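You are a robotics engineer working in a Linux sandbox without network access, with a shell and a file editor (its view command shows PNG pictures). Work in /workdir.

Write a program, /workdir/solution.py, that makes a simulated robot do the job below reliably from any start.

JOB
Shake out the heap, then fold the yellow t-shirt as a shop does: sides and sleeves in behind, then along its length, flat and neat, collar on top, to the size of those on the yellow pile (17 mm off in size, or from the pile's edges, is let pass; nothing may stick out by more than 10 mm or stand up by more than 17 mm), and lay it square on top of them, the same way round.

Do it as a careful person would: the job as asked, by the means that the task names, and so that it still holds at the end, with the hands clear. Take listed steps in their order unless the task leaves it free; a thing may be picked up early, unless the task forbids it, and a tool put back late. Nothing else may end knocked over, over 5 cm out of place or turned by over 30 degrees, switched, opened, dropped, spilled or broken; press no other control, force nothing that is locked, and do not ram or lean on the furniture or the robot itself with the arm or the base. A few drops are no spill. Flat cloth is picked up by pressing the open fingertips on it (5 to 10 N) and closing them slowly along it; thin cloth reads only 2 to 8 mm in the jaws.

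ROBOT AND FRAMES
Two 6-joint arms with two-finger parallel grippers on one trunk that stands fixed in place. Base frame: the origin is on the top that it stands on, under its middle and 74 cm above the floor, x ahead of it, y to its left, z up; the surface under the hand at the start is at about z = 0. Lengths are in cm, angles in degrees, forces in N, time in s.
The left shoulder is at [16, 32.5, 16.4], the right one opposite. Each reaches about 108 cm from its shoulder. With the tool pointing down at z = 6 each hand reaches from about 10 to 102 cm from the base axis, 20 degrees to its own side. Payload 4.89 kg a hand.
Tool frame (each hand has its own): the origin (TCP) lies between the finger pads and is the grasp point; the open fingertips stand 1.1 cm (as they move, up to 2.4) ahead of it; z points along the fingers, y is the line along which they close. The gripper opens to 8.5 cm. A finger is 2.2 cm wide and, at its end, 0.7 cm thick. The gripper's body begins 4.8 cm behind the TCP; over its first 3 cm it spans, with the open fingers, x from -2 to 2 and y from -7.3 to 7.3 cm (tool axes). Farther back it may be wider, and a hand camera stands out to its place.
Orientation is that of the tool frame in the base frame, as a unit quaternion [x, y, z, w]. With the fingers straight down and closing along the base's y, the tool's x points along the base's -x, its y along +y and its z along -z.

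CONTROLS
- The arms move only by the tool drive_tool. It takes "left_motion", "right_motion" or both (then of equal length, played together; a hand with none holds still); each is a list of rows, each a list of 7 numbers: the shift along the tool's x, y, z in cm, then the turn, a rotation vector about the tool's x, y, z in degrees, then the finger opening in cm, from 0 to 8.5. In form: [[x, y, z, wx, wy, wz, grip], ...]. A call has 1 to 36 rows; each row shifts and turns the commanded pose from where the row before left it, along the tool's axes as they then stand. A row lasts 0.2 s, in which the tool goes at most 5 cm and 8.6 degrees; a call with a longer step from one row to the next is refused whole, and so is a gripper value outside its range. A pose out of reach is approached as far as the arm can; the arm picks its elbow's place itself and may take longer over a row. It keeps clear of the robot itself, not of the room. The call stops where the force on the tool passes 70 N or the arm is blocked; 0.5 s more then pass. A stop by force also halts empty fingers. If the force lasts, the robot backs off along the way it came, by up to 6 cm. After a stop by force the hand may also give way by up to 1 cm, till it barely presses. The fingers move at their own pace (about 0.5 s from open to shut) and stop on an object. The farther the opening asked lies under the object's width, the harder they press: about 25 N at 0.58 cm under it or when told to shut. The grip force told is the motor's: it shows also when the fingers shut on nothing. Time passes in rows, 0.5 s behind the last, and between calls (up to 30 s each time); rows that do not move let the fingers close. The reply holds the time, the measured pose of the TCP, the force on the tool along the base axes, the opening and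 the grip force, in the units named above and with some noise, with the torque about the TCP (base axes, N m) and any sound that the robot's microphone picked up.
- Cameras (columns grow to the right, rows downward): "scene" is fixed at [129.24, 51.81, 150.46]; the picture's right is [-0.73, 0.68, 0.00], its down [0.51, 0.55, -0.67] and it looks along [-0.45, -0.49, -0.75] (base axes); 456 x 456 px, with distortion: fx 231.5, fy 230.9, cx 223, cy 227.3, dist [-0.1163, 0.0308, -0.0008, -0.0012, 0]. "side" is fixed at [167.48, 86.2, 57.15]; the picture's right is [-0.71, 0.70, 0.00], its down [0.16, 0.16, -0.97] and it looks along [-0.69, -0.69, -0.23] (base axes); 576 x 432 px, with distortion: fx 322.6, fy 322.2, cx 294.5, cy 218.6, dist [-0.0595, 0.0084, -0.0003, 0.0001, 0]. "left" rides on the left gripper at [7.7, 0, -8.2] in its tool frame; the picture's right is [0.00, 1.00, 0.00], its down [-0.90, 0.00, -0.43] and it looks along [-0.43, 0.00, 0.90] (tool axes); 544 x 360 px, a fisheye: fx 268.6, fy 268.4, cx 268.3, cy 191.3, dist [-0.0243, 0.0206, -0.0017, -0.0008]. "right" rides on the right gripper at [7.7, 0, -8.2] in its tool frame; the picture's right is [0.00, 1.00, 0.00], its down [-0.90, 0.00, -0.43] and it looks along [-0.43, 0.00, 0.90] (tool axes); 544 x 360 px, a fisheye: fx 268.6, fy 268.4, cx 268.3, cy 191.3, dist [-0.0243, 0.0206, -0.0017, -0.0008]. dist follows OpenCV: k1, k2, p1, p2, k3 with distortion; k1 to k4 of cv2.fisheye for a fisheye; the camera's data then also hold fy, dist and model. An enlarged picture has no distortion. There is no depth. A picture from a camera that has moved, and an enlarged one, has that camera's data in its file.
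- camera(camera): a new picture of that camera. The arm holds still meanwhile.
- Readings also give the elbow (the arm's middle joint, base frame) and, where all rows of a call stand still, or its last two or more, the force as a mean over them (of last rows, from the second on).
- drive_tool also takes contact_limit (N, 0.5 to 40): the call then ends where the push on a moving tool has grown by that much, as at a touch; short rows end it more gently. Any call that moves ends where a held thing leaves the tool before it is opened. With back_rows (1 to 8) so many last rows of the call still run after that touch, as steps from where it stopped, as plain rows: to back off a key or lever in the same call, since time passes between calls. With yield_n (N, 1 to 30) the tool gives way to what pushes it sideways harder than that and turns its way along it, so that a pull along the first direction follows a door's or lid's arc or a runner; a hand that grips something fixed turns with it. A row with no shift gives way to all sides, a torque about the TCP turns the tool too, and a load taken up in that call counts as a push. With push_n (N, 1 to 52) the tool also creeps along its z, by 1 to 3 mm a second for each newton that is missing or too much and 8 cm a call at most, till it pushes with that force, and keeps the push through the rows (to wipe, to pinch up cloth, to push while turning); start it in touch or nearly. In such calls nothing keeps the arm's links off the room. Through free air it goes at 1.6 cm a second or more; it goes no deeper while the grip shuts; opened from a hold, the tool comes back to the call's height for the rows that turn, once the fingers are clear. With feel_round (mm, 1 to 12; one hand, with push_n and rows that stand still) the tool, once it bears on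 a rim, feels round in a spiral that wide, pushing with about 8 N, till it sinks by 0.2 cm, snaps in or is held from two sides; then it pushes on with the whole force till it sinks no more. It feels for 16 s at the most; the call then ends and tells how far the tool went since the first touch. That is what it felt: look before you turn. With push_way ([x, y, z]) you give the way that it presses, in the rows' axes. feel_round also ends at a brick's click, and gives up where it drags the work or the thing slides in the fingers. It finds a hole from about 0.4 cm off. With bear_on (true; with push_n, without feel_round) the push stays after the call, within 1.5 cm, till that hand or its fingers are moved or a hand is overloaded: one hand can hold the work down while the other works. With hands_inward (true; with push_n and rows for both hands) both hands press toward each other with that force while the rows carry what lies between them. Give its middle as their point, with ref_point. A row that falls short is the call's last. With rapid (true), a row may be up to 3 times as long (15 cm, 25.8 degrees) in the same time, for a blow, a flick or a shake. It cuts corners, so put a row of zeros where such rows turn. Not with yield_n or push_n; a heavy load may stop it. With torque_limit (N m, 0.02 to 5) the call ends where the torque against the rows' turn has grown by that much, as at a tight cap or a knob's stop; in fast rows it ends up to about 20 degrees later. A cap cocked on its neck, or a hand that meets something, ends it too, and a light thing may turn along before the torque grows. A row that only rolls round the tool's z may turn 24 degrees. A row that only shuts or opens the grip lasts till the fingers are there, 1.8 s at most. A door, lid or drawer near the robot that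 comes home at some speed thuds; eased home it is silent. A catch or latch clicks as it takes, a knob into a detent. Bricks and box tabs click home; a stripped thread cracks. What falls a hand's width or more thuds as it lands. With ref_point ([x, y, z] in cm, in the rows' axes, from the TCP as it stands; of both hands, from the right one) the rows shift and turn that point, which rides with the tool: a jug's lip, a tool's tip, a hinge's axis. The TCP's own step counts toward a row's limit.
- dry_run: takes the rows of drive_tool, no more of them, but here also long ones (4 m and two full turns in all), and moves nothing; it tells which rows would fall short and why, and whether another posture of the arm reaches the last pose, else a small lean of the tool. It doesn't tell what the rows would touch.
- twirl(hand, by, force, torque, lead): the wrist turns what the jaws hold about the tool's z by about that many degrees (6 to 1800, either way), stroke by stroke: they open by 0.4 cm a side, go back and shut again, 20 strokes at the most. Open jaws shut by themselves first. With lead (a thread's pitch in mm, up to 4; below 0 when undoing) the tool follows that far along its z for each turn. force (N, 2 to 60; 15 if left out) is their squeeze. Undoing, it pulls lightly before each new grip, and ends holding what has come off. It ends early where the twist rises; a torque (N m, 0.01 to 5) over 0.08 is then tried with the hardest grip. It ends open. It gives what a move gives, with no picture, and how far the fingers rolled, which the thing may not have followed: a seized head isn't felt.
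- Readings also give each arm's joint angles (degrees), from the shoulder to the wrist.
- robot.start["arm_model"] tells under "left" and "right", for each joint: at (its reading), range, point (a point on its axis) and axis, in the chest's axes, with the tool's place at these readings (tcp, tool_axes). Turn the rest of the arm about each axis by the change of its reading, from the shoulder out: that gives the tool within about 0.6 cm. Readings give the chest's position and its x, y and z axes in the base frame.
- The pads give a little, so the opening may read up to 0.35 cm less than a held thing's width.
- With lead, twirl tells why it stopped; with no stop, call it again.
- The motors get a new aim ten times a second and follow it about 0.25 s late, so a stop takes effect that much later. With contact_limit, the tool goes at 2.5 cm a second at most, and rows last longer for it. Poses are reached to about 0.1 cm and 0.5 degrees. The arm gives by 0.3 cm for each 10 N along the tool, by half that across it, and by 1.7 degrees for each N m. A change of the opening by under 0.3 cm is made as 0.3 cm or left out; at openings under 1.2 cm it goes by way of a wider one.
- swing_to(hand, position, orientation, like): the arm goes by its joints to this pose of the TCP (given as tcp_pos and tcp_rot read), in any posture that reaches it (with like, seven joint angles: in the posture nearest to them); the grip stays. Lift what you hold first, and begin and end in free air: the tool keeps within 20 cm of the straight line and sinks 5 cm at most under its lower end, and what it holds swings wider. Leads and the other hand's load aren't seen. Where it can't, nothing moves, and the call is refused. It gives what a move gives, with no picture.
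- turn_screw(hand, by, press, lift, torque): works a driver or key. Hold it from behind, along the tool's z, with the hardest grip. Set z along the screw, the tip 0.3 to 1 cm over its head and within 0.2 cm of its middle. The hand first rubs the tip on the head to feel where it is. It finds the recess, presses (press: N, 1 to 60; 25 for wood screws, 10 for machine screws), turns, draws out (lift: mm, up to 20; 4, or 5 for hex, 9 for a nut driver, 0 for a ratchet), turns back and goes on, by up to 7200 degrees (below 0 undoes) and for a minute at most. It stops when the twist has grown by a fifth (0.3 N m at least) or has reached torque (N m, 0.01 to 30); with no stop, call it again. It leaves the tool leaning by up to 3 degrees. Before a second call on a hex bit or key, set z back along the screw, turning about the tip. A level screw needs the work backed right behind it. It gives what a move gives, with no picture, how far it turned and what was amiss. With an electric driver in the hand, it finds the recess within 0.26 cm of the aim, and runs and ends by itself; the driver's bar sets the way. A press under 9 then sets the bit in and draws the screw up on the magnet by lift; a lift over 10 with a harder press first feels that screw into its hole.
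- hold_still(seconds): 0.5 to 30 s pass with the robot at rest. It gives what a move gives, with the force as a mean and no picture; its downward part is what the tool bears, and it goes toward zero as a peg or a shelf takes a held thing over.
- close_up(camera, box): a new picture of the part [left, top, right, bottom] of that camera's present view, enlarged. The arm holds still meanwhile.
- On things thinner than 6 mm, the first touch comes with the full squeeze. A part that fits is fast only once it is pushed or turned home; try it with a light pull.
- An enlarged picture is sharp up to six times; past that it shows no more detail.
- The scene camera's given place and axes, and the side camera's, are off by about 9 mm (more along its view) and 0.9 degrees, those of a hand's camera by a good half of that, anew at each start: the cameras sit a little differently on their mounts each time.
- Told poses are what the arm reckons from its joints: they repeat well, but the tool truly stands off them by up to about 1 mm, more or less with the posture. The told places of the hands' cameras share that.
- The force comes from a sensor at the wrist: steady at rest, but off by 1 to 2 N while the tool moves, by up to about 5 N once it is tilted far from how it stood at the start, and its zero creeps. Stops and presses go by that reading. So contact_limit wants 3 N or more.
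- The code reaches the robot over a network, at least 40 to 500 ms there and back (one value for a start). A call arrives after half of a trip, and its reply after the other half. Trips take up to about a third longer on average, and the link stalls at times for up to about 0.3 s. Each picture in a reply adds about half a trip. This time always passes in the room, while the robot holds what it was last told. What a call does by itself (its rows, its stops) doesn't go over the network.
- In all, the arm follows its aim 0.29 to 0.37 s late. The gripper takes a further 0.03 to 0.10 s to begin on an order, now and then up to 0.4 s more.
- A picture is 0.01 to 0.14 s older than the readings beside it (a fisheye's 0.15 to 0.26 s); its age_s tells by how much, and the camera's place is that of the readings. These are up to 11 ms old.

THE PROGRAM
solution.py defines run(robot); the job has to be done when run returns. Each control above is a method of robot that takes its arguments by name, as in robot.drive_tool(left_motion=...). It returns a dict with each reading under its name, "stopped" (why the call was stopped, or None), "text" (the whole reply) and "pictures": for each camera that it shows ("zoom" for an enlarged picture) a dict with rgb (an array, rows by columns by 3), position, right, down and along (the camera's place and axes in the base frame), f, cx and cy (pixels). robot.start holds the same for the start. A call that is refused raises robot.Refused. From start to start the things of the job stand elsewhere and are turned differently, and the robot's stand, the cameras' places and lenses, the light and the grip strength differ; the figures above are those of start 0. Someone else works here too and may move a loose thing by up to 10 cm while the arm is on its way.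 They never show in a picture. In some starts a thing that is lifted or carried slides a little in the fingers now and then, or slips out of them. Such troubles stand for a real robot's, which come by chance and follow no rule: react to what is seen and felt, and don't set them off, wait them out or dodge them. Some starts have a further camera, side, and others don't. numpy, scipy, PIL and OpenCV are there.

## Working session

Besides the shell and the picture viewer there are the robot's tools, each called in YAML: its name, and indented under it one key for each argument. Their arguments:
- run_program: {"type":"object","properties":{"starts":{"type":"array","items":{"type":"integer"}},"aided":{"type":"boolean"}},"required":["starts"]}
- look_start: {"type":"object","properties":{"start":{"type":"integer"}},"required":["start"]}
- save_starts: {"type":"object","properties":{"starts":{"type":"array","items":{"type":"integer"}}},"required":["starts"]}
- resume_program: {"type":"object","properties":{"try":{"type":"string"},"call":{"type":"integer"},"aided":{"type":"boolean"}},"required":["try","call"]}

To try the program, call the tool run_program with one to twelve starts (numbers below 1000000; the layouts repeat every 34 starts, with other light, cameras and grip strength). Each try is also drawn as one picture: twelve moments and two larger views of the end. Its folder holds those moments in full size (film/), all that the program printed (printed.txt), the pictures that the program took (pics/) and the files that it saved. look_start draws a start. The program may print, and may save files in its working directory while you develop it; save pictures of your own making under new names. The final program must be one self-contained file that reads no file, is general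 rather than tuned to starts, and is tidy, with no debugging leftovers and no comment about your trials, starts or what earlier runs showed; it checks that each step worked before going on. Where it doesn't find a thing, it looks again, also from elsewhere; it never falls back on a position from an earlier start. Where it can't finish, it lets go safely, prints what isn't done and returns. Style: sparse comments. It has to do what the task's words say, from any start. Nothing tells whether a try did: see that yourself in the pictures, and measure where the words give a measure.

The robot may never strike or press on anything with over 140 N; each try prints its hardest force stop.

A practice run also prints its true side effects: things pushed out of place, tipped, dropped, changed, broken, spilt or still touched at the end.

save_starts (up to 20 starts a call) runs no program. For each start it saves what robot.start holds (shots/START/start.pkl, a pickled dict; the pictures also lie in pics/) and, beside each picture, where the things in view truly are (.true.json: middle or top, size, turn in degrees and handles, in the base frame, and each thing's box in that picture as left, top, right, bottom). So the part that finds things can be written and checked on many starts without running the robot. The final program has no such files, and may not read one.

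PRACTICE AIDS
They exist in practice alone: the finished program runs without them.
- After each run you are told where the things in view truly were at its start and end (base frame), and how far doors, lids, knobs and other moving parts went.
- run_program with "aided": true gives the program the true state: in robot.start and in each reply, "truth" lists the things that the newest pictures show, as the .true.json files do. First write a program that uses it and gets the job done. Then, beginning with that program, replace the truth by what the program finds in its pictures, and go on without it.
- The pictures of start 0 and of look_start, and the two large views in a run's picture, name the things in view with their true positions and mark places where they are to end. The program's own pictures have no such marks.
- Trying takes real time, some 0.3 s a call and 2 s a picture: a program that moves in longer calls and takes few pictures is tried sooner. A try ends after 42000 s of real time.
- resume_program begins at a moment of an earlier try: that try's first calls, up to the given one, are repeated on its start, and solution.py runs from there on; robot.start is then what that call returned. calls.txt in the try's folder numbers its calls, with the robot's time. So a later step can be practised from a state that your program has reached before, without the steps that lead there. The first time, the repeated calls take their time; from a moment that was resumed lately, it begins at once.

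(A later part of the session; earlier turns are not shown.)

```bash
cd /workdir && cat src/h_places.py src/i_eyes.py
```

```text
# ---------------------------------------------------------------- choosing where to work

class Layout:
    """Ranks the places on the table for laying the shirt out and for folding it."""

    def __init__(self, planner):
        self.planner, self.scene, self.arms = planner, planner.scene, planner.rig.arms
        self.grid = Grid((15, 0), 92, 4.0)
        self.ease = {z: [self._ease(arm, z) for arm in self.arms] for z in (0.0, HANG)}
        spots = MAP.points()[::5, ::5, :2][self.scene.free[::5, ::5] > 10]
        self.angles = np.tile(np.arange(0, 360, 15), len(spots))
        self.centres = np.repeat(spots, 24, axis=0)
        ways = np.stack([np.cos(np.radians(self.angles)), np.sin(np.radians(self.angles))], -1)
        self.axes = np.stack([ways, ways[:, ::-1] * [-1, 1]], 1)
        self.pile_sides = {side: self._pile_cost(side) for side in (1, -1)}
        self.folding = {side: self._folding_places(side) for side in (1, -1)}
        log("layout", self.pile_sides, {k: [(l.end.round().tolist(), round(bearing(l.way)), round(l.cost, 1)) for l in v] for k, v in self.folding.items()})  # dev

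    def _ease(self, arm, z):
        tips = self.grid.points(z)[:, :, None]
        leans = np.array([size * heading(way) for size in (25, 50) for way in range(0, 360, 45)] + [(0, 0)])
        states = np.zeros((*tips.shape[:2], len(leans), 7))
        states[..., 3] = np.degrees(np.arctan2(tips[..., 1] - arm.base[1], tips[..., 0] - arm.base[0]))
        states[..., 4:6] = leans
        rots = rotations(states)
        room = arm.solve(tips - REACH * rots[..., 2], rots)[2]
        return np.minimum((strain(room) + (leans ** 2).sum(1) / 700).min(-1), 100)

    def effort(self, left, right, z=0.0):
        """A quick guess at the cost of having the hands at these places."""
        lines = [np.stack([arm.base[:2] + 0 * tip, tip], -2)[..., None, :, :] for arm, tip in zip(self.arms, (left, right))]
        apart = segment_gaps(*lines)[..., 0, 0]
        reach = sum(self.grid.sample(ease, tip) for ease, tip in zip(self.ease[z], (left, right)))
        return reach + 0.08 * np.maximum(0, 15 - apart) ** 2

    def _xy(self, u, v):
        """That spot of the shirt for every candidate place."""
        return self.centres + np.array([u - LENGTH / 2, v]) @ self.axes

    def _pair(self, u, v, z=0.0):
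        return self.effort(self._xy(u, v), self._xy(u, -v), z)

    def _crowding(self, outline):
        ring = np.concatenate([np.linspace(a, b, 5)[1:] for a, b in zip(outline, np.roll(outline, -1, axis=0))])
        margin = np.min([MAP.sample(self.scene.free, self._xy(*uv)) for uv in ring], axis=0)
        return 0.25 * np.maximum(0, 5 - margin) ** 2 + 10 * np.maximum(0, -margin)

    def _laying(self, u, side, gap):
        return self._pair(u - LAY_BACK, side * gap / 2, HANG) + self._pair(u, side * gap / 2)

    def _best(self, costs, count):
        """The cheapest candidates that differ from one another."""
        costs, chosen = costs.copy(), []
        while len(chosen) < count and costs.min() < 100:
            k = costs.argmin()
            chosen.append(k)
            costs[(np.linalg.norm(self.centres - self.centres[k], axis=1) < 7) & (np.abs(wrap(self.angles - self.angles[k])) < 20)] = np.inf
        return chosen

    def _pile_cost(self, side):
        path = Path()
        pile_keys(path, self.scene.pile, side, 15.4, LENGTH)
        return self.planner.fit(path).cost

    def _folding_places(self, side):
        """Lays, with the left hand on that side, after which the shirt can be folded and taken to the pile."""
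        crease, costs = self.scene.pile.width / 2, self._crowding(OUTLINE - [[2, 0]] * (OUTLINE[:, :1] < 5))
        for flap in (1, -1):
            spots = [[self._xy(u, flap * across) for u, across in (grip, (grip[0], 2 * crease - grip[1]))] for grip in (SLEEVE_GRIP, HEM_GRIP)]
            costs += np.minimum(*(sum(self.effort(*pair) for pair in zip(*spots[::order])) for order in (1, -1)))
        costs += np.minimum(*(self._pair(SHOULDER_U, 7.7 * s) + self.pile_sides[s] - min(self.pile_sides.values()) for s in (1, -1)))
        costs += self._laying(HEM_GRIP[0], side, HEM_SPAN)
        lays = []
        for k in self._best(costs, 8):
            frame = Frame(self._xy(0, 0)[k], self.angles[k])
            lay = Lay(frame.xy((HEM_GRIP[0], 0)), frame.angle, side, self._crowding(OUTLINE)[k])
            bound = min([120.0] + [other.cost + 10 for other in lays])
            lay.cost += self.planner.fit(lay.finish(Path(), HEM_SPAN), bound=bound).cost
            if lay.cost < bound:
                lay.cost += self.folding_cost(frame, bound - lay.cost)
            if lay.cost < bound:
                lays.append(lay)
        return sorted(lays, key=lambda lay: lay.cost)

    def folding_cost(self, frame, bound):
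        cost = 0.0
        for flap in (1, -1):
            grips = np.array([SLEEVE_GRIP, HEM_GRIP]) * [1, flap]
            cost += self.side_fold(frame, grips, flap * self.scene.pile.width / 2, bound - cost).cost
        least = min(self.pile_sides.values())
        return cost + self.placing(frame, [(SHOULDER_U, 7.7), (SHOULDER_U, -7.7)], LENGTH, bound - cost + least).cost - least

    def _cheapest(self, paths, bound):
        best = NO_PLAN
        for path in sorted(paths, key=lambda path: self.effort(*path.marks[1][:, :2])):
            if bound > 0:
                best = min(best, self.planner.fit(path, bound=min(bound, best.cost)), key=lambda plan: plan.cost)
        return best

    def side_fold(self, frame, grips, crease, bound=150.0):
        return self._cheapest([side_fold_path(frame, grips, crease, order) for order in (1, -1)], bound)

    def placing(self, frame, grips, length, bound=250.0):
        sides = [side for side, cost in self.pile_sides.items() if cost < bound] or [1, -1]
        return self._cheapest([place_path(frame, grips, length, self.scene.pile, side) for side in sides], bound)

    def opening_places(self, gap, length):
        """Lays after which the end that comes down first, `length` behind the hands, can be taken for the last lay."""
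        outline = np.array([(LENGTH - length, 17), (LENGTH - 8, 17), (LENGTH, gap / 2 + 2)])
        costs = self._crowding(np.concatenate([outline, outline[::-1] * [1, -1]]))
        onward = {side: min([60.0] + [lay.cost for lay in lays]) for side, lays in self.folding.items()}
        grips = {side: self._pair(LENGTH - length + 4, -side * 14) for side in (1, -1)}
        costs += sum(np.minimum(*(1.5 * grips[s] + onward[s * face] for s in (1, -1))) for face in (1, -1)) / 2 - min(onward.values())
        lays = []
        for side in (1, -1):
            total = costs + self._laying(LENGTH, side, gap)
            lays += [Lay(self._xy(LENGTH, 0)[k], self.angles[k], side, total[k]) for k in self._best(total, 6)]
        return sorted(lays, key=lambda lay: lay.cost)

    def spreading(self, options, opening, gap, twists):
        """The cheapest of the options (the two hands' grips, lays), as its plan and its lay."""
        best, chosen, tries = NO_PLAN, None, []
        for points, lays in options:
            line = hand_line(bearing(points[0] - points[1]))
            pinches = self.planner.plans(pinch_path(points, 0.0, line, opening), twists, 100.0)[:3]
            tries += [(pinches[0].cost + lay.cost + abs(lay.line - line) / 90, points, lay, pinches) for lay in lays if pinches]
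        for least, points, lay, pinches in sorted(tries, key=lambda entry: entry[0])[:8]:
            if least < best.cost:
                pairs = [pinch.twists for pinch in pinches] if len(twists) > 4 else twists
                plan = self.planner.fit(lay.path_from(points, opening, gap), pairs, min(150.0, best.cost - lay.cost))
                if plan.cost + lay.cost < best.cost:
                    best, chosen = plan, lay
                    best.cost += lay.cost
        return best, chosen


# ---------------------------------------------------------------- looking

SURVEY = [pose((48, 26), 50, 0, 8.5, (8, 0)), pose((42, 26), 48, -75, 8.5, (3, -10)),
          pose((22, 18), 48, 0, 8.5, (45, 0)), pose((45, 25), 45, 70, 8.5, (3, 8))]
MIRROR = np.array([1, -1, 1, -1, 1, -1, 1])


class Eyes:
    """The two hand cameras."""

    def __init__(self, rig):
        self.rig, self.errors, self.table = rig, np.zeros((2, 6)), None
        self.lenses = [View(rig.robot.start["pictures"][hand]) for hand in HANDS]
        rot = rotations(rig.state[0])
        self.mount_place, self.mount_axes = (self.lenses[0].place - rig.state[0, :3]) @ rot, self.lenses[0].axes @ rot

    def shoot(self, i, around=None):
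        if around is None:
            reply = self.rig.robot.camera(camera=HANDS[i])
        else:
            spots = self._pixels(i, self.rig.state[i], around)
            limit = self.lenses[i].clear.shape[::-1]
            box = np.clip([spots.min(0), spots.max(0)], 0, limit).round().astype(int)
            reply = self.rig.robot.close_up(camera=HANDS[i], box=box.ravel().tolist())
        view = View(reply["pictures"][HANDS[i] if around is None else "zoom"], i)
        view.hide(*blockers(self.rig.arms, self.rig.state, i))
        view.remount(self.errors[i])
        keep(TAG[0], dict(pic=reply["pictures"][HANDS[i] if around is None else "zoom"], state=self.rig.state.copy(), truth=reply.get("truth"), cam=HANDS[i], errors=self.errors))  # dev
        tell(reply)  # dev
        return view

    def survey(self, rise=0.0):
        views = []
        for state in SURVEY:
            state = changed(state, (0, -rise, rise))
            self.rig.travel(state, state * MIRROR)
            views += [self.shoot(0), self.shoot(1)]
        self.errors = calibrate(views)
        return views

    def _camera(self, states):
        rots = rotations(states)
        return states[..., :3] + rots @ self.mount_place, self.mount_axes @ rots.swapaxes(-1, -2)

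    def _pixels(self, i, states, points):
        places, axes = self._camera(states)
        return self.lenses[i].project((points - places[..., None, :]) @ axes.swapaxes(-1, -2))

    def _vantage(self, points, distance, earlier):
        """The hand, and the states of both, for a good view of the points from above and not as the earlier ones."""
        rig, count, middle, best = self.rig, 400, points.mean(0), (np.inf,)
        for i in (0, 1):
            states = np.zeros((count, 2, 7))
            yaws = rig.random.uniform(-np.pi, np.pi, count)
            states[:, i, 3], states[..., 6] = np.degrees(yaws), 8.5
            states[:, i, 4:6] = 14 * np.c_[np.cos(yaws), np.sin(yaws)] + rig.random.normal(0, 14, (count, 2))
            places, axes = self._camera(states[:, i])
            sights = unit(axes[:, 2] - 0.21 * axes[:, 1])
            farther = rig.random.uniform(0.85, 1.15, (count, 1))
            states[:, i, :3] = middle - distance * farther * sights - places
            costs = (1 + sights[:, 2]) * 30 + 10 * (farther[:, 0] - 1) ** 2
            costs += np.linalg.norm(states[:, i, :3] - rig.state[i, :3], axis=1) / 50
            costs += np.abs([rig.unwound(i, state)[3] - rig.state[i, 3] for state in states[:, i]]) / 90
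            for view in earlier:
                costs += np.maximum(0, 18 - np.degrees(np.arccos(sights @ unit(middle - view.place)))) ** 2 / 10
            spots = self._pixels(i, states[:, i], points)
            outside = ((spots < 5) | (spots > np.array(self.lenses[i].clear.shape[::-1]) - 5)).any(-1)
            eyes = self._camera(states[:, i])[0][:, None] + 0 * points
            lines = np.stack([eyes + unit(points - eyes), points + 0 * eyes], -2)
            for k, parked in enumerate(self._parking(1 - i)):
                states[:, 1 - i] = parked
                links, radii = blockers(rig.arms, states, i)
                hidden = outside | (segment_gaps(lines, links) < radii).any(-1)
                total = costs + 40 * hidden.mean(1) + 3 * strain(rig.room(states)) + 0.7 * (k > 0)
                total += np.maximum(0, -15 - MAP.sample(self.table, states[..., :2])).sum(1)
                best = min(best, (total.min(), i, states[total.argmin()].copy()), key=lambda entry: entry[0])
        return best[1:]

    def _parking(self, i):
        state, arm = self.rig.state[i], self.rig.arms[i]
        ways = [way * np.sign(arm.base[1]) for way in (-50, 0, 50, 110)]
        return [changed(state, z=max(state[2], 20), grip=8.5)] + [pose(arm.base[:2] + 36 * heading(way), 30, way, 8.5) for way in ways]

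    def look(self, centre, z, radius, distance, count=2, enlarged=False):
        points = np.array([at(centre + radius * share * heading(way), z) for share in (0.5, 1) for way in range(0, 360, 30)])
        points = points[enlarged | (MAP.sample(self.table, points[:, :2]) > -2)]
        views = []
        for _ in range(count):
            i, states = self._vantage(points, distance, views)
            self.rig.travel(*states)
            views.append(self.shoot(i, points if enlarged else None))
        return views


class Shape:
    """The outline of one yellow thing on a level plane, with its print."""

    def __init__(self, views, centre, z, table, shunned):
        self.grid = grid = Grid(centre, 45, 0.2)
        xy = grid.points()[..., :2]
        allowed = (MAP.sample(table, xy) > 0) & (MAP.sample(shunned, xy) < 0.5)
        seen, *masks = zip(*(self._layers(*view.flat(grid, z), allowed) for view in views))
        mask, printed, red = (votes(layer, seen) > share for layer, share in zip(masks, (0.99, 0.4, 0.4)))
        pieces = grid.pieces(grid.close(mask, -0.35), 100)
        if not pieces:
            raise Trouble("nothing yellow is seen there")
        self.mask = ndimage.binary_fill_holes(pieces[0])
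        self.depth, self.rim, self.inner = grid.depth(self.mask), grid.outline(self.mask), xy[self.mask][::7]
        self.area, self.centre = self.mask.sum() * grid.cell ** 2, self.inner.mean(0)
        self.printed, self.red = xy[printed & self.mask], xy[red & self.mask]
        self.cut = (grid.sample(grid.depth(np.any(seen, axis=0)), self.rim) < 0.7).mean()

    def _layers(self, rgb, seen, allowed):
        grid = self.grid
        yellow, red = colours(rgb, seen & allowed)
        yellow = np.any([np.zeros_like(seen)] + grid.pieces(grid.close(yellow & seen & allowed, 0.3), 8), axis=0)
        shade = grey(rgb)
        busy = grid.blur((shade - grid.blur(shade, 0.5)) ** 2, 0.6) > 0.075 ** 2
        patches = grid.close(busy & seen & ~yellow & grid.grow(yellow, 6), -0.3)
        red &= patches
        printed = next((patch for patch in grid.pieces(grid.close(patches, 1.5), 8) if 0.06 < red[patch].mean() < 0.4
                        and grid.depth(patch).max() > 1.0 and yellow[grid.grow(patch, 1.2) & ~patch].mean() > 0.35), np.zeros_like(seen))
        within = grid.fill(hull(grid.points()[yellow][:, :2])) if yellow.any() else yellow
        return seen, ndimage.binary_fill_holes(yellow | grid.grow(printed, 0.8) & within), printed, red & printed

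    def red_side(self, way):
        """How far the print's red part lies to the left of its middle, looking along the way; 0 without a print."""
        if not len(self.red):
            return 0.0
        return np.median(self.red @ perp(way)) - np.percentile(self.printed @ perp(way), (2, 98)).mean()

    def inside(self, point, depth):
        """The nearest spot that lies that deep in the cloth."""
        deep = self.grid.points()[self.depth >= depth][:, :2]
        return deep[np.linalg.norm(deep - point, axis=1).argmin()]

    def hem(self, halves=(HALF_WIDTH, HALF_WIDTH), reach=13.0, angles=range(0, 360, 10)):
        """The frame in which the hem and the ends of the two sides fit the outline best, and their mean miss."""
        marks = np.array([(LENGTH, v) for v in np.linspace(1.5 - halves[1], halves[0] - 1.5, 12)]
                         + [(LENGTH - u, v) for u in np.linspace(2, reach, 8) for v in (halves[0], -halves[1])])

        def misses(guess):
            return self.grid.sample(self.depth, Frame(guess[:2], guess[2]).xy(marks - [LENGTH, 0]))

        def miss(guess):
            printed = len(self.red) > 0 and (self.printed.mean(0) - guess[:2]) @ heading(guess[2]) > -10
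            return np.minimum(np.abs(misses(guess)), 2.5).mean() + printed

        guesses = []
        for angle in angles:
            u, v = Frame((0, 0), angle).uv(self.inner).T
            band = v[u > u.max() - 10]
            guesses.append([*Frame((0, 0), angle).xy((u.max() - 1, (band.min() + band.max() - halves[0] + halves[1]) / 2)), angle])
        fits = [least_squares(misses, guess, loss="cauchy", f_scale=0.5, x_scale=[1, 1, 4], diff_step=1e-3).x for guess in sorted(guesses, key=miss)[:6]]
        best = min(fits, key=miss)
        return Frame(best[:2] - LENGTH * heading(best[2]), best[2]), miss(best)

    def edge(self, frame, side, low, high):
        """How far out the outline runs on that side, at each cm between the two u."""
        u, v = frame.uv(self.rim).T
        return np.array([np.max(side * v[np.abs(u - spot) < 0.5], initial=0.0) for spot in np.arange(low, high + 0.1)])

    def corners(self):
        """The tips of the outline, each with its sharpness."""
        ring = hull(self.rim)
        near = [(np.linalg.norm(self.inner - point, axis=1) < 3.5).sum() * 7 * self.grid.cell ** 2 for point in ring]
        chosen = []
        for k in np.argsort(near):
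            if all(dist(ring[k], point) > 5 for point, _ in chosen):
                chosen.append((ring[k], 1 - near[k] / (0.5 * math.pi * 3.5 ** 2)))
        return chosen


def relief(views, grid, heights):
    """The height of each cell, where the weave looks the same in all views."""
    def weave(view, z):
        image = cv2.cvtColor(view.flat(grid, z)[0], cv2.COLOR_RGB2GRAY)
        image = grid.blur(image, 0.08) - grid.blur(image, 0.5)
        return image / np.sqrt(grid.blur(image ** 2, 0.6) + 2.0)

    costs = np.array([grid.blur(np.var([weave(view, z) for view in views], axis=0), 0.7) for z in heights])
    best = np.clip(costs.argmin(0), 1, len(heights) - 2)
    below, there, above = (np.take_along_axis(costs, best[None] + k, 0)[0] for k in (-1, 0, 1))
    return heights[best] + (heights[1] - heights[0]) * np.clip((below - above) / (2 * (below - 2 * there + above) + 1e-9), -1, 1)


def as_pile(views, centre, table):
    """The folded shirts that the views show there, with the side of their print's red part; None for anything else."""
    grid = Grid(centre, 6, 0.1)
    heights = relief(views, grid, np.arange(0.5, 14, 0.25))
    top = float(np.median(heights))
    shape = Shape(views, centre, top - 0.8, table, np.linalg.norm(MAP.points()[..., :2] - centre, axis=-1) > 19)
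    middle, sides, angle = cv2.minAreaRect(shape.rim.astype(np.float32))
    frame = Frame(middle, angle + 90 * (sides[1] > sides[0]))
    log("as_pile", top, np.median(np.abs(heights - top)), shape.area / np.prod(sides), sides, len(shape.printed), shape.cut)  # dev
    if np.median(np.abs(heights - top)) > 0.4 or shape.area < 0.82 * np.prod(sides) or not len(shape.red):
        return None
    if frame.uv(shape.printed.mean(0))[0] > 0:
        frame = Frame(middle, frame.angle + 180)
    spots = np.arange(-7, 7.1)
    left, right = (shape.edge(frame, side, -7, 7) for side in (1, -1))
    turn = math.degrees(np.polyfit(spots, (left - right) / 2, 1)[0])
    ahead, behind = (np.percentile(shape.edge(Frame(middle, frame.angle - 90), side, -7, 7), 80) for side in (1, -1))
    pile = Box(frame.xy(((ahead - behind) / 2, np.median(left - right) / 2)), heading(frame.angle + turn), ahead + behind, np.median(left + right), top)
    pile.red_side = shape.red_side(pile.way)
    log("pile", pile.centre.round(2), round(bearing(pile.way), 1), pile.length, pile.width, pile.top, pile.red_side)  # dev
    return pile
```

```bash
cd /workdir && cat src/j_work.py src/dev.py tools/build.sh
```

```text
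# ---------------------------------------------------------------- carrying out plans

PRESS, STIFFNESS = 7.0, 33.0


class Hands:
    """Pinches cloth and takes it through a plan's stages."""

    def __init__(self, rig):
        self.rig = rig

    def holding(self):
        return np.array([0.1 < self.rig.width(i) < 1.6 and self.rig.state[i, 6] == 0 for i in (0, 1)])

    def pinch(self, plan, used=(True, True)):
        """Presses the open fingertips on the cloth and closes them along it; tells whether the hands hold it."""
        rig, used = self.rig, np.array(used)
        plan.states[:, ~used, 2] += 6
        rig.travel(*plan["above"][0])
        plan.states[..., 3] += 360 * np.round((rig.state[:, 3] - plan.states[0, :, 3]) / 360)
        above, goal = plan["above"][0], plan["pinch"][0]
        opening, lowest = above[0, 6], goal[:, 2] - 0.8
        goal[:, 6] = opening
        goal[:, 2] += 0.2 + 0.4 * np.sin(np.radians(np.hypot(goal[:, 4], goal[:, 5])))
        zero = np.array([rig.force(i)[2] for i in (0, 1)])
        for _ in range(8):
            rig.follow([goal], contact_limit=12)
            push = np.array([rig.force(i)[2] for i in (0, 1)]) - zero
            say(rig, "press %s" % push.round(1))  # dev
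            off = used & (np.abs(push - PRESS) > 2.8)
            if not off.any():
                break
            heights = np.where(push < 1.5, np.minimum(goal[:, 2], rig.state[:, 2] - 0.3), rig.state[:, 2] + (push - PRESS) / STIFFNESS)
            goal = rig.state.copy()
            goal[off, 2] = np.maximum(heights, lowest)[off]
        rows = np.repeat(rig.state[None], 6, axis=0)
        rows[..., 6] = opening * np.array([0.8, 0.6, 0.4, 0.2, 0, 0])[:, None]
        rows[::2, :, :2] += [0.08 * heading(yaw) for yaw in rig.state[:, 3]]
        rig.play(rows)
        say(rig, "pinched")  # dev
        if self.holding()[used].all():
            return True
        self.let_go()
        return False

    def move(self, keys, step=4.6, **options):
        """Follows the keys to their end, also where the cloth slips out of a hand."""
        rig = self.rig
        rows = densify(np.concatenate([rig.state[None], keys]), step)
        while len(rows):
            held = self.holding().sum()
            stopped = rig.play(rows, **options)
            say(rig, "moved")  # dev
            if not stopped:
                break
            if self.holding().sum() >= held:
                raise Trouble("the arms were stopped on their way")
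            reached = np.abs(rows - rig.state)[..., :3].sum((1, 2)).argmin()
            rows = densify(np.concatenate([rig.state[None], rows[min(reached + 1, len(rows) - 1):]]))

    def stretch(self, plan, most=9.0):
        """Moves the hands apart till the cloth is taut and fits the rest of the plan to that; gives their distance."""
        rig, planned = self.rig, plan["stretch"][-1]
        left, right = fingertips(planned)
        apart = np.array([[1], [-1]]) * np.r_[unit(left - right), 0, 0, 0, 0] / 2
        later = plan.states[np.flatnonzero(plan.stages == "stretch")[-1]:]
        widest = max([extra for extra in np.arange(0, most + 0.1, 1.5) if rig.room(planned + extra * apart) > 2.8], default=0)
        if self.holding().all():
            rig.follow([planned + widest * apart], contact_limit=4)
            say(rig, "stretched")  # dev
        gap = dist(*fingertips(rig.state)) - 0.9
        extra = gap - dist(left, right)
        if extra > 0:
            extra = max([share * extra for share in (0.25, 0.5, 0.75, 1) if rig.room(later + share * extra * apart).min() > 2.5], default=0)
        later += extra * apart
        return gap

    def shake(self, plan):
        down, up = plan["shake"]
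        self.move([up])
        if self.holding().all():
            self.rig.follow([down, down, up, up, down, down, up], step=14, turn=24, rapid=True)
            say(self.rig, "shaken")  # dev

    def release(self, plan):
        self.rig.follow([plan[stage][-1] for stage in ("open", "wipe", "rise")], step=[0.06, 1.2, 4.6])
        say(self.rig, "released")  # dev

    def let_go(self):
        """Opens the fingers, low down if they hold cloth, and lifts them clear."""
        rig = self.rig
        if self.holding().any():
            rig.follow([[changed(state, z=min(state[2], 15)) for state in rig.state]], contact_limit=8)
        opened = np.array([changed(state, (0, 0, 0.3), grip=max(state[6], 4.0)) for state in rig.state])
        rig.follow([opened, [changed(state, z=max(state[2], 12)) for state in opened]], step=[0.11, 4.6])


# ---------------------------------------------------------------- the job

class Job:
    def __init__(self, robot):
        self.rig = Rig(robot)
        self.eyes, self.hands = Eyes(self.rig), Hands(self.rig)
        self.todo = ["finding the shirt and the pile", "shaking the shirt out", "folding its sides in", "folding it onto the pile"]

    def find(self):
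        """Surveys the table, and tells the pile from the heap."""
        for rise in (0, 5, -4):
            TAG[0] = "survey"  # dev
            try:
                views = self.eyes.survey(rise)
                table = MAP.fill(find_table(views))
                self.eyes.table = MAP.depth(table)
                yellow, others = find_things(views, table)
                yellow.sort(key=lambda mask: -mask.sum())
                centres = [MAP.points()[mask][:, :2].mean(0) for mask in yellow]
                log("yellow", [(c.round(1).tolist(), m.sum() / 4) for c, m in zip(centres, yellow)], "others", [(MAP.points()[m][:, :2].mean(0).round().tolist(), m.sum() / 4) for m in others])  # dev
                for k, centre in enumerate(centres if len(centres) > 1 else []):
                    pile = self.see_pile(centre)
                    if pile:
                        self.scene = Scene(self.rig, table, others)
                        self.scene.set_pile(pile)
                        self.place = centres[k == 0]
                        return
            except Trouble as trouble:
                print("Looking again:", trouble)
        raise Trouble("the heap and the yellow pile were not both found")

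    def see_pile(self, centre):
        TAG[0] = "pile"  # dev
        return as_pile(self.eyes.look(centre, 5.0, 19.0, 38.0, enlarged=True), centre, self.eyes.table)

    def see_shirt(self, radius=31.0):
        """The shirt's outline, looked for farther around where it isn't wholly in view."""
        TAG[0] = "shirt"  # dev
        pile, shape = self.scene.pile, None
        for wider in (0, 8, 20):
            views = self.eyes.look(self.place, 0.5, radius + wider, min(60.0, 15 + 1.25 * (radius + wider)), enlarged=wider < 20)
            for view in views:
                view.cover(np.array([at(corner, z) for corner in pile.corners(1.2) for z in (0.0, pile.top)]))
            try:
                shape = Shape(views, self.place, 0.5, self.eyes.table, np.any([~self.scene.table, *self.scene.others], axis=0))
            except Trouble:
                continue
            self.place = shape.centre
            log("shape", shape.centre.round(1), "area", round(shape.area), "cut", round(shape.cut, 3), "red", len(shape.red))  # dev
            if shape.cut < 0.02 or wider:
                break
        if shape is None:
            raise Trouble("the shirt is not to be seen")
        return shape

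    def spread(self):
        """Hangs the shirt by its tips, then by its hem, till it lies flat and face down; gives its outline and frame."""
        shunned, hem_tries, radius = [], 0, 22.0
        for cycle in range(12):
            budget(cycle)  # dev
            shape, radius = self.see_shirt(radius), 31.0
            frame, miss = shape.hem(reach=10)
            u, v = frame.uv(shape.rim).T
            armpits = [u[side * v > HALF_WIDTH + 1.5].max(initial=0) for side in (1, -1)]
            face = -1 if shape.red_side(-frame.axes[0]) * self.scene.pile.red_side > 0 else 1
            log("hem", frame.origin.round(1), round(frame.angle, 1), "miss", round(miss, 2), "top", u.min().round(1), "reach", v.max().round(1), v.min().round(1), "armpits", np.round(armpits, 1), "face", face, shape.red_side(-frame.axes[0]))  # dev
            plan = NO_PLAN
            if miss < 0.6:
                if u.min() < 2 and min(v.max(), -v.min()) > 17.5 and not len(shape.red):
                    frame = shape.hem(reach=21, angles=[frame.angle])[0]
                    if self.layout.folding_cost(frame, 300) < 300:
                        return shape, frame
                if hem_tries < 3 and max(armpits) < 21.5:
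                    plan, lay = self.by_the_hem(shape, frame, face)
            hem_tries = hem_tries + 1 if plan.cost < np.inf else 0
            if not hem_tries:
                plan, lay = self.by_the_tips(shape, shunned)
            log("plan", "hem" if hem_tries else "tips", round(plan.cost, 1), plan.twists, "lay", lay.end.round(), round(bearing(lay.way)), lay.side, "pinch", plan["pinch"].round(1).tolist())  # dev
            if not self.hands.pinch(plan):
                shunned = [] if hem_tries or shunned else [fingertips(plan["pinch"][0])[:, :2]]
                continue
            self.hands.move(plan["lift"])
            gap = self.hands.stretch(plan)
            log("gap", round(gap, 1))  # dev
            if hem_tries != 1:
                self.hands.shake(plan)
            self.hands.move(np.concatenate([plan["shake"][-1:], plan["lay"]]), step=3)
            by_sleeves = abs(gap - SLEEVE_SPAN) < 3.5 or not self.hands.holding().all()
            shunned = [] if hem_tries or by_sleeves else [fingertips(self.rig.state)[:, :2]]
            self.hands.release(plan)
            self.place = lay.end - (20 if hem_tries else 13) * lay.way
        raise Trouble("the shirt does not come to lie flat")

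    def by_the_hem(self, shape, frame, face):
        corners = [shape.inside(frame.xy((LENGTH - 2.3, side * (HALF_WIDTH - 1.8))), 1.5) for side in (1, -1)]
        options = [(corners[::side], self.layout.folding[side * face]) for side in (1, -1)]
        return self.layout.spreading(options, 3.5, HEM_SPAN, FLIPS)

    def by_the_tips(self, shape, shunned):
        """Plans to hang the shirt by the two tips of its outline that lie farthest apart."""
        pairs = sorted(itertools.combinations(shape.corners(), 2), key=lambda pair: -dist(pair[0][0], pair[1][0]) - 4 * (pair[0][1] + pair[1][1]))
        lays = self.layout.opening_places(SLEEVE_SPAN, 32)
        for (a, _), (b, _) in pairs[:12]:
            if not any(max(min(dist(tip, spot) for spot in spots) for tip in (a, b)) < 6 for spots in shunned):
                tips = [shape.inside(tip, 1.1) for tip in (a, b)]
                plan, lay = self.layout.spreading([(tips[::order], lays) for order in (1, -1)], 3.0, SLEEVE_SPAN, TWISTS)
                if lay:
                    return plan, lay
        raise Trouble("no two tips of the shirt are within reach")

    def fold_sides(self, shape, frame):
        """Folds one side in, then the other; gives the strip's outline and frame."""
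        half, halves = self.scene.pile.width / 2, [HALF_WIDTH, HALF_WIDTH]
        for k, side in enumerate((1, -1)):
            for attempt in range(4):
                u, v = frame.uv(shape.rim).T
                out = side * v - half
                needed = [out[u < 22].max() > 2.2, out[u > 30].max() > 2.2]
                log("side", side, "frame", frame.origin.round(1), round(frame.angle, 1), "edge", shape.edge(frame, side, 2, 40)[::2].round(1), needed)  # dev
                if not any(needed):
                    break
                if attempt == 3:
                    raise Trouble("a side of the shirt stays out")
                self.fold_side(shape, frame, side, half - 0.55, needed)
                self.place = frame.xy((LENGTH / 2, 0))
                shape = self.see_shirt(28.0)
                fits = [shape.hem([*halves[:k], reach, *halves[k + 1:]], angles=[frame.angle]) for reach in (half, HALF_WIDTH)]
                frame, miss = min(fits, key=lambda fit: fit[1])
                log("refit", [round(fit[1], 2) for fit in fits])  # dev
                if miss > 1.0:
                    raise Trouble("the shirt has lost its shape")
            halves[k] = half
            frame = self.squared(shape, frame, [1, -1][:k + 1], half)
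        widths = shape.edge(frame, 1, 4, 40) + shape.edge(frame, -1, 4, 40)
        log("strip", frame.origin.round(1), round(frame.angle, 1), widths[::2].round(1))  # dev
        return shape, frame

    @staticmethod
    def squared(shape, frame, sides, half):
        """The frame that runs along the folded edges."""
        offsets = np.mean([side * (shape.edge(frame, side, 5, 39) - half) for side in sides], axis=0)
        slope, offset = np.polyfit(np.arange(5, 40), offsets, 1)
        return Frame(frame.xy((0, offset)), frame.angle + math.degrees(slope))

    def fold_side(self, shape, frame, side, crease, needed):
        u, v = frame.uv(shape.rim).T
        k = np.argmax(np.where(u < 22, side * v - 0.45 * u, -np.inf))
        tip = np.array([u[k], v[k]])
        sleeve = frame.uv(shape.inside(frame.xy(tip + 1.5 * unit([14, side * 15] - tip)), 1.1))
        hem = np.array([LENGTH - 1.8, side * (np.median(shape.edge(frame, side, 37, 39)) - 1.1)])
        grips = np.where(np.array(needed)[:, None], [sleeve, hem], np.array([SLEEVE_GRIP, HEM_GRIP]) * [1, side])
        plan = self.layout.side_fold(frame, grips, side * crease, 250)
        if plan is NO_PLAN:
            raise Trouble("a side of the shirt is out of reach")
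        has_hem = frame.uv(plan["pinch"][0, :, :2])[:, 0] > 25
        log("fold", grips.round(1).tolist(), round(plan.cost, 1), plan["pinch"].round(1).tolist(), plan["fold"][-1].round(1).tolist())  # dev
        if self.hands.pinch(plan, np.where(has_hem, needed[1], needed[0])):
            self.hands.move(plan["fold"], step=3.5)
            self.hands.release(plan)

    def stack(self, shape, frame):
        """Lifts the strip by its shoulders and lays it on the pile, the collar over the hem."""
        pile = self.see_pile(self.scene.pile.centre)
        if pile:
            self.scene.set_pile(pile)
        for attempt in range(3):
            u = frame.uv(shape.rim)[:, 0]
            frame, length = Frame(frame.xy((u.min(), 0)), frame.angle), np.median(shape.edge(Frame(frame.origin, frame.angle - 90), 1, -7, 7)) - u.min()
            grips = [(SHOULDER_U + 0.4 * attempt, side * (shape.edge(frame, side, 4, 7).mean() - 1.8)) for side in (1, -1)]
            plan = self.layout.placing(frame, grips, length)
            if plan is NO_PLAN:
                raise Trouble("the pile is out of reach with the shirt")
            log("stack", round(length, 1), np.round(grips, 1).tolist(), round(plan.cost, 1), plan["pinch"].round(1).tolist(), plan["lay"][-1].round(1).tolist())  # dev
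            if self.hands.pinch(plan):
                break
            shape = self.see_shirt(28.0)
            frame = self.squared(shape, shape.hem([self.scene.pile.width / 2] * 2, 30, [frame.angle])[0], [1, -1], 0)
        else:
            raise Trouble("the shirt's shoulders cannot be picked up")
        self.hands.move(plan["lift"], step=4)
        self.rig.robot.hold_still(seconds=0.6)
        self.hands.move(plan["lay"], step=3)
        self.hands.release(plan)

    def check(self):
        pile = self.scene.pile
        TAG[0] = "final"  # dev
        views = self.eyes.look(pile.centre, pile.top + 2, 19.0, 38.0, enlarged=True)
        self.eyes.look(pile.centre, pile.top + 2, 19.0, 38.0, enlarged=True, count=1)  # dev
        keep("pilebox", vars(pile))  # dev

    def do(self):
        self.find()
        self.layout = Layout(Planner(self.rig, self.scene))
        self.todo.pop(0)
        shape, frame = self.spread()
        self.todo.pop(0)
        shape, frame = self.fold_sides(shape, frame)
        self.todo.pop(0)
        self.stack(shape, frame)
        self.check()
        self.todo.pop(0)


def run(robot):
    job = Job(robot)
    try:
        job.do()
    except (Trouble, robot.Refused) as trouble:
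        log("TROUBLE", trouble)  # dev
        job.hands.let_go()
        print(f"Stopped: {trouble}. Not done: {', '.join(job.todo)}.")


import pickle, time
T0 = time.time()
COUNT = [0]
def keep(name, obj):
    COUNT[0] += 1
    with open("k%03d_%s.pkl" % (COUNT[0], name), "wb") as f: pickle.dump(obj, f)
def log(*a):
    with open("log.txt", "a") as f: print(*a, file=f)
def say(rig, tag):
    L = rig.reply
    log(tag, "t=%.1f real=%.0f" % (L["clock"], time.time() - T0), *[f"{h[0]}:{L[h+'_tcp_pos']} F{L[h+'_wrist_force']} w{L[h+'_width']}" for h in HANDS], L["stopped"] or "")
def tee(rep):
    for t in rep.get("truth", []):
        if t["name"] == "yellow t-shirt": return t
TAG = ["x"]
def tell(rep):
    t = tee(rep)
    if t: log("   ", COUNT[0], TAG[0], t["own_corners"], t["neck"], t["lies_open"], t["top_z"], "real=%.0f" % (time.time() - T0))
def budget(cycle):
    if time.time() - T0 > LIMIT[0]: raise Trouble("dev budget")
LIMIT = [2400]
CAMS = {}
KEYS = {(41, 59, 28, 39, 5, 34): 0, (40, 49, 28, 39, 5, 32): 1, (56, 3, 30, 51, -50, 27): 2, (52, 58, 37, 39, 2, 32): 3, (41, 60, 29, 39, 4, 30): 4, (40, 45, 36, 39, 2, 36): 5, (41, 52, 34, 47, 1, 29): 6, (44, 55, 31, 46, 9, 31): 7, (40, 46, 36, 39, 5, 35): 8, (54, 14, 33, 59, -49, 34): 9, (42, 55, 35, 39, 4, 34): 10, (56, 7, 29, 47, -46, 31): 11, (41, 54, 29, 47, 2, 30): 12, (39, 54, 32, 56, 2, 31): 13, (60, 2, 30, 54, -47, 35): 14, (54, 57, 26, 47, 8, 36): 15, (47, 1, 27, 45, -34, 37): 16, (46, 11, 37, 58, -37, 35): 17, (45, 61, 30, 38, 7, 37): 18, (55, 10, 28, 48, -36, 35): 19, (44, 56, 30, 39, 5, 33): 20, (55, 11, 27, 56, -36, 34): 21, (44, 60, 27, 39, 3, 36): 22, (37, 55, 27, 39, 2, 35): 23, (45, 52, 28, 39, 3, 36): 24, (55, 10, 32, 60, -51, 34): 25, (42, 58, 34, 47, 3, 32): 26, (46, 62, 29, 47, 1, 27): 27, (42, 60, 31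, 46, 9, 30): 28, (56, 6, 37, 55, -33, 35): 29, (44, 51, 28, 39, 5, 37): 30, (47, 63, 29, 39, 3, 35): 31, (52, 56, 35, 39, 0, 36): 32, (39, 52, 32, 47, 9, 32): 33}
def which(robot):
    k = np.array(robot.start['left_tcp_pos'] + robot.start['right_tcp_pos'])
    return min(KEYS.items(), key=lambda e: dist(e[0], k))[1]
#!/bin/bash
cd /workdir; cat $(ls src/[a-y]_*.py) src/dev.py "$@" > solution.py
```

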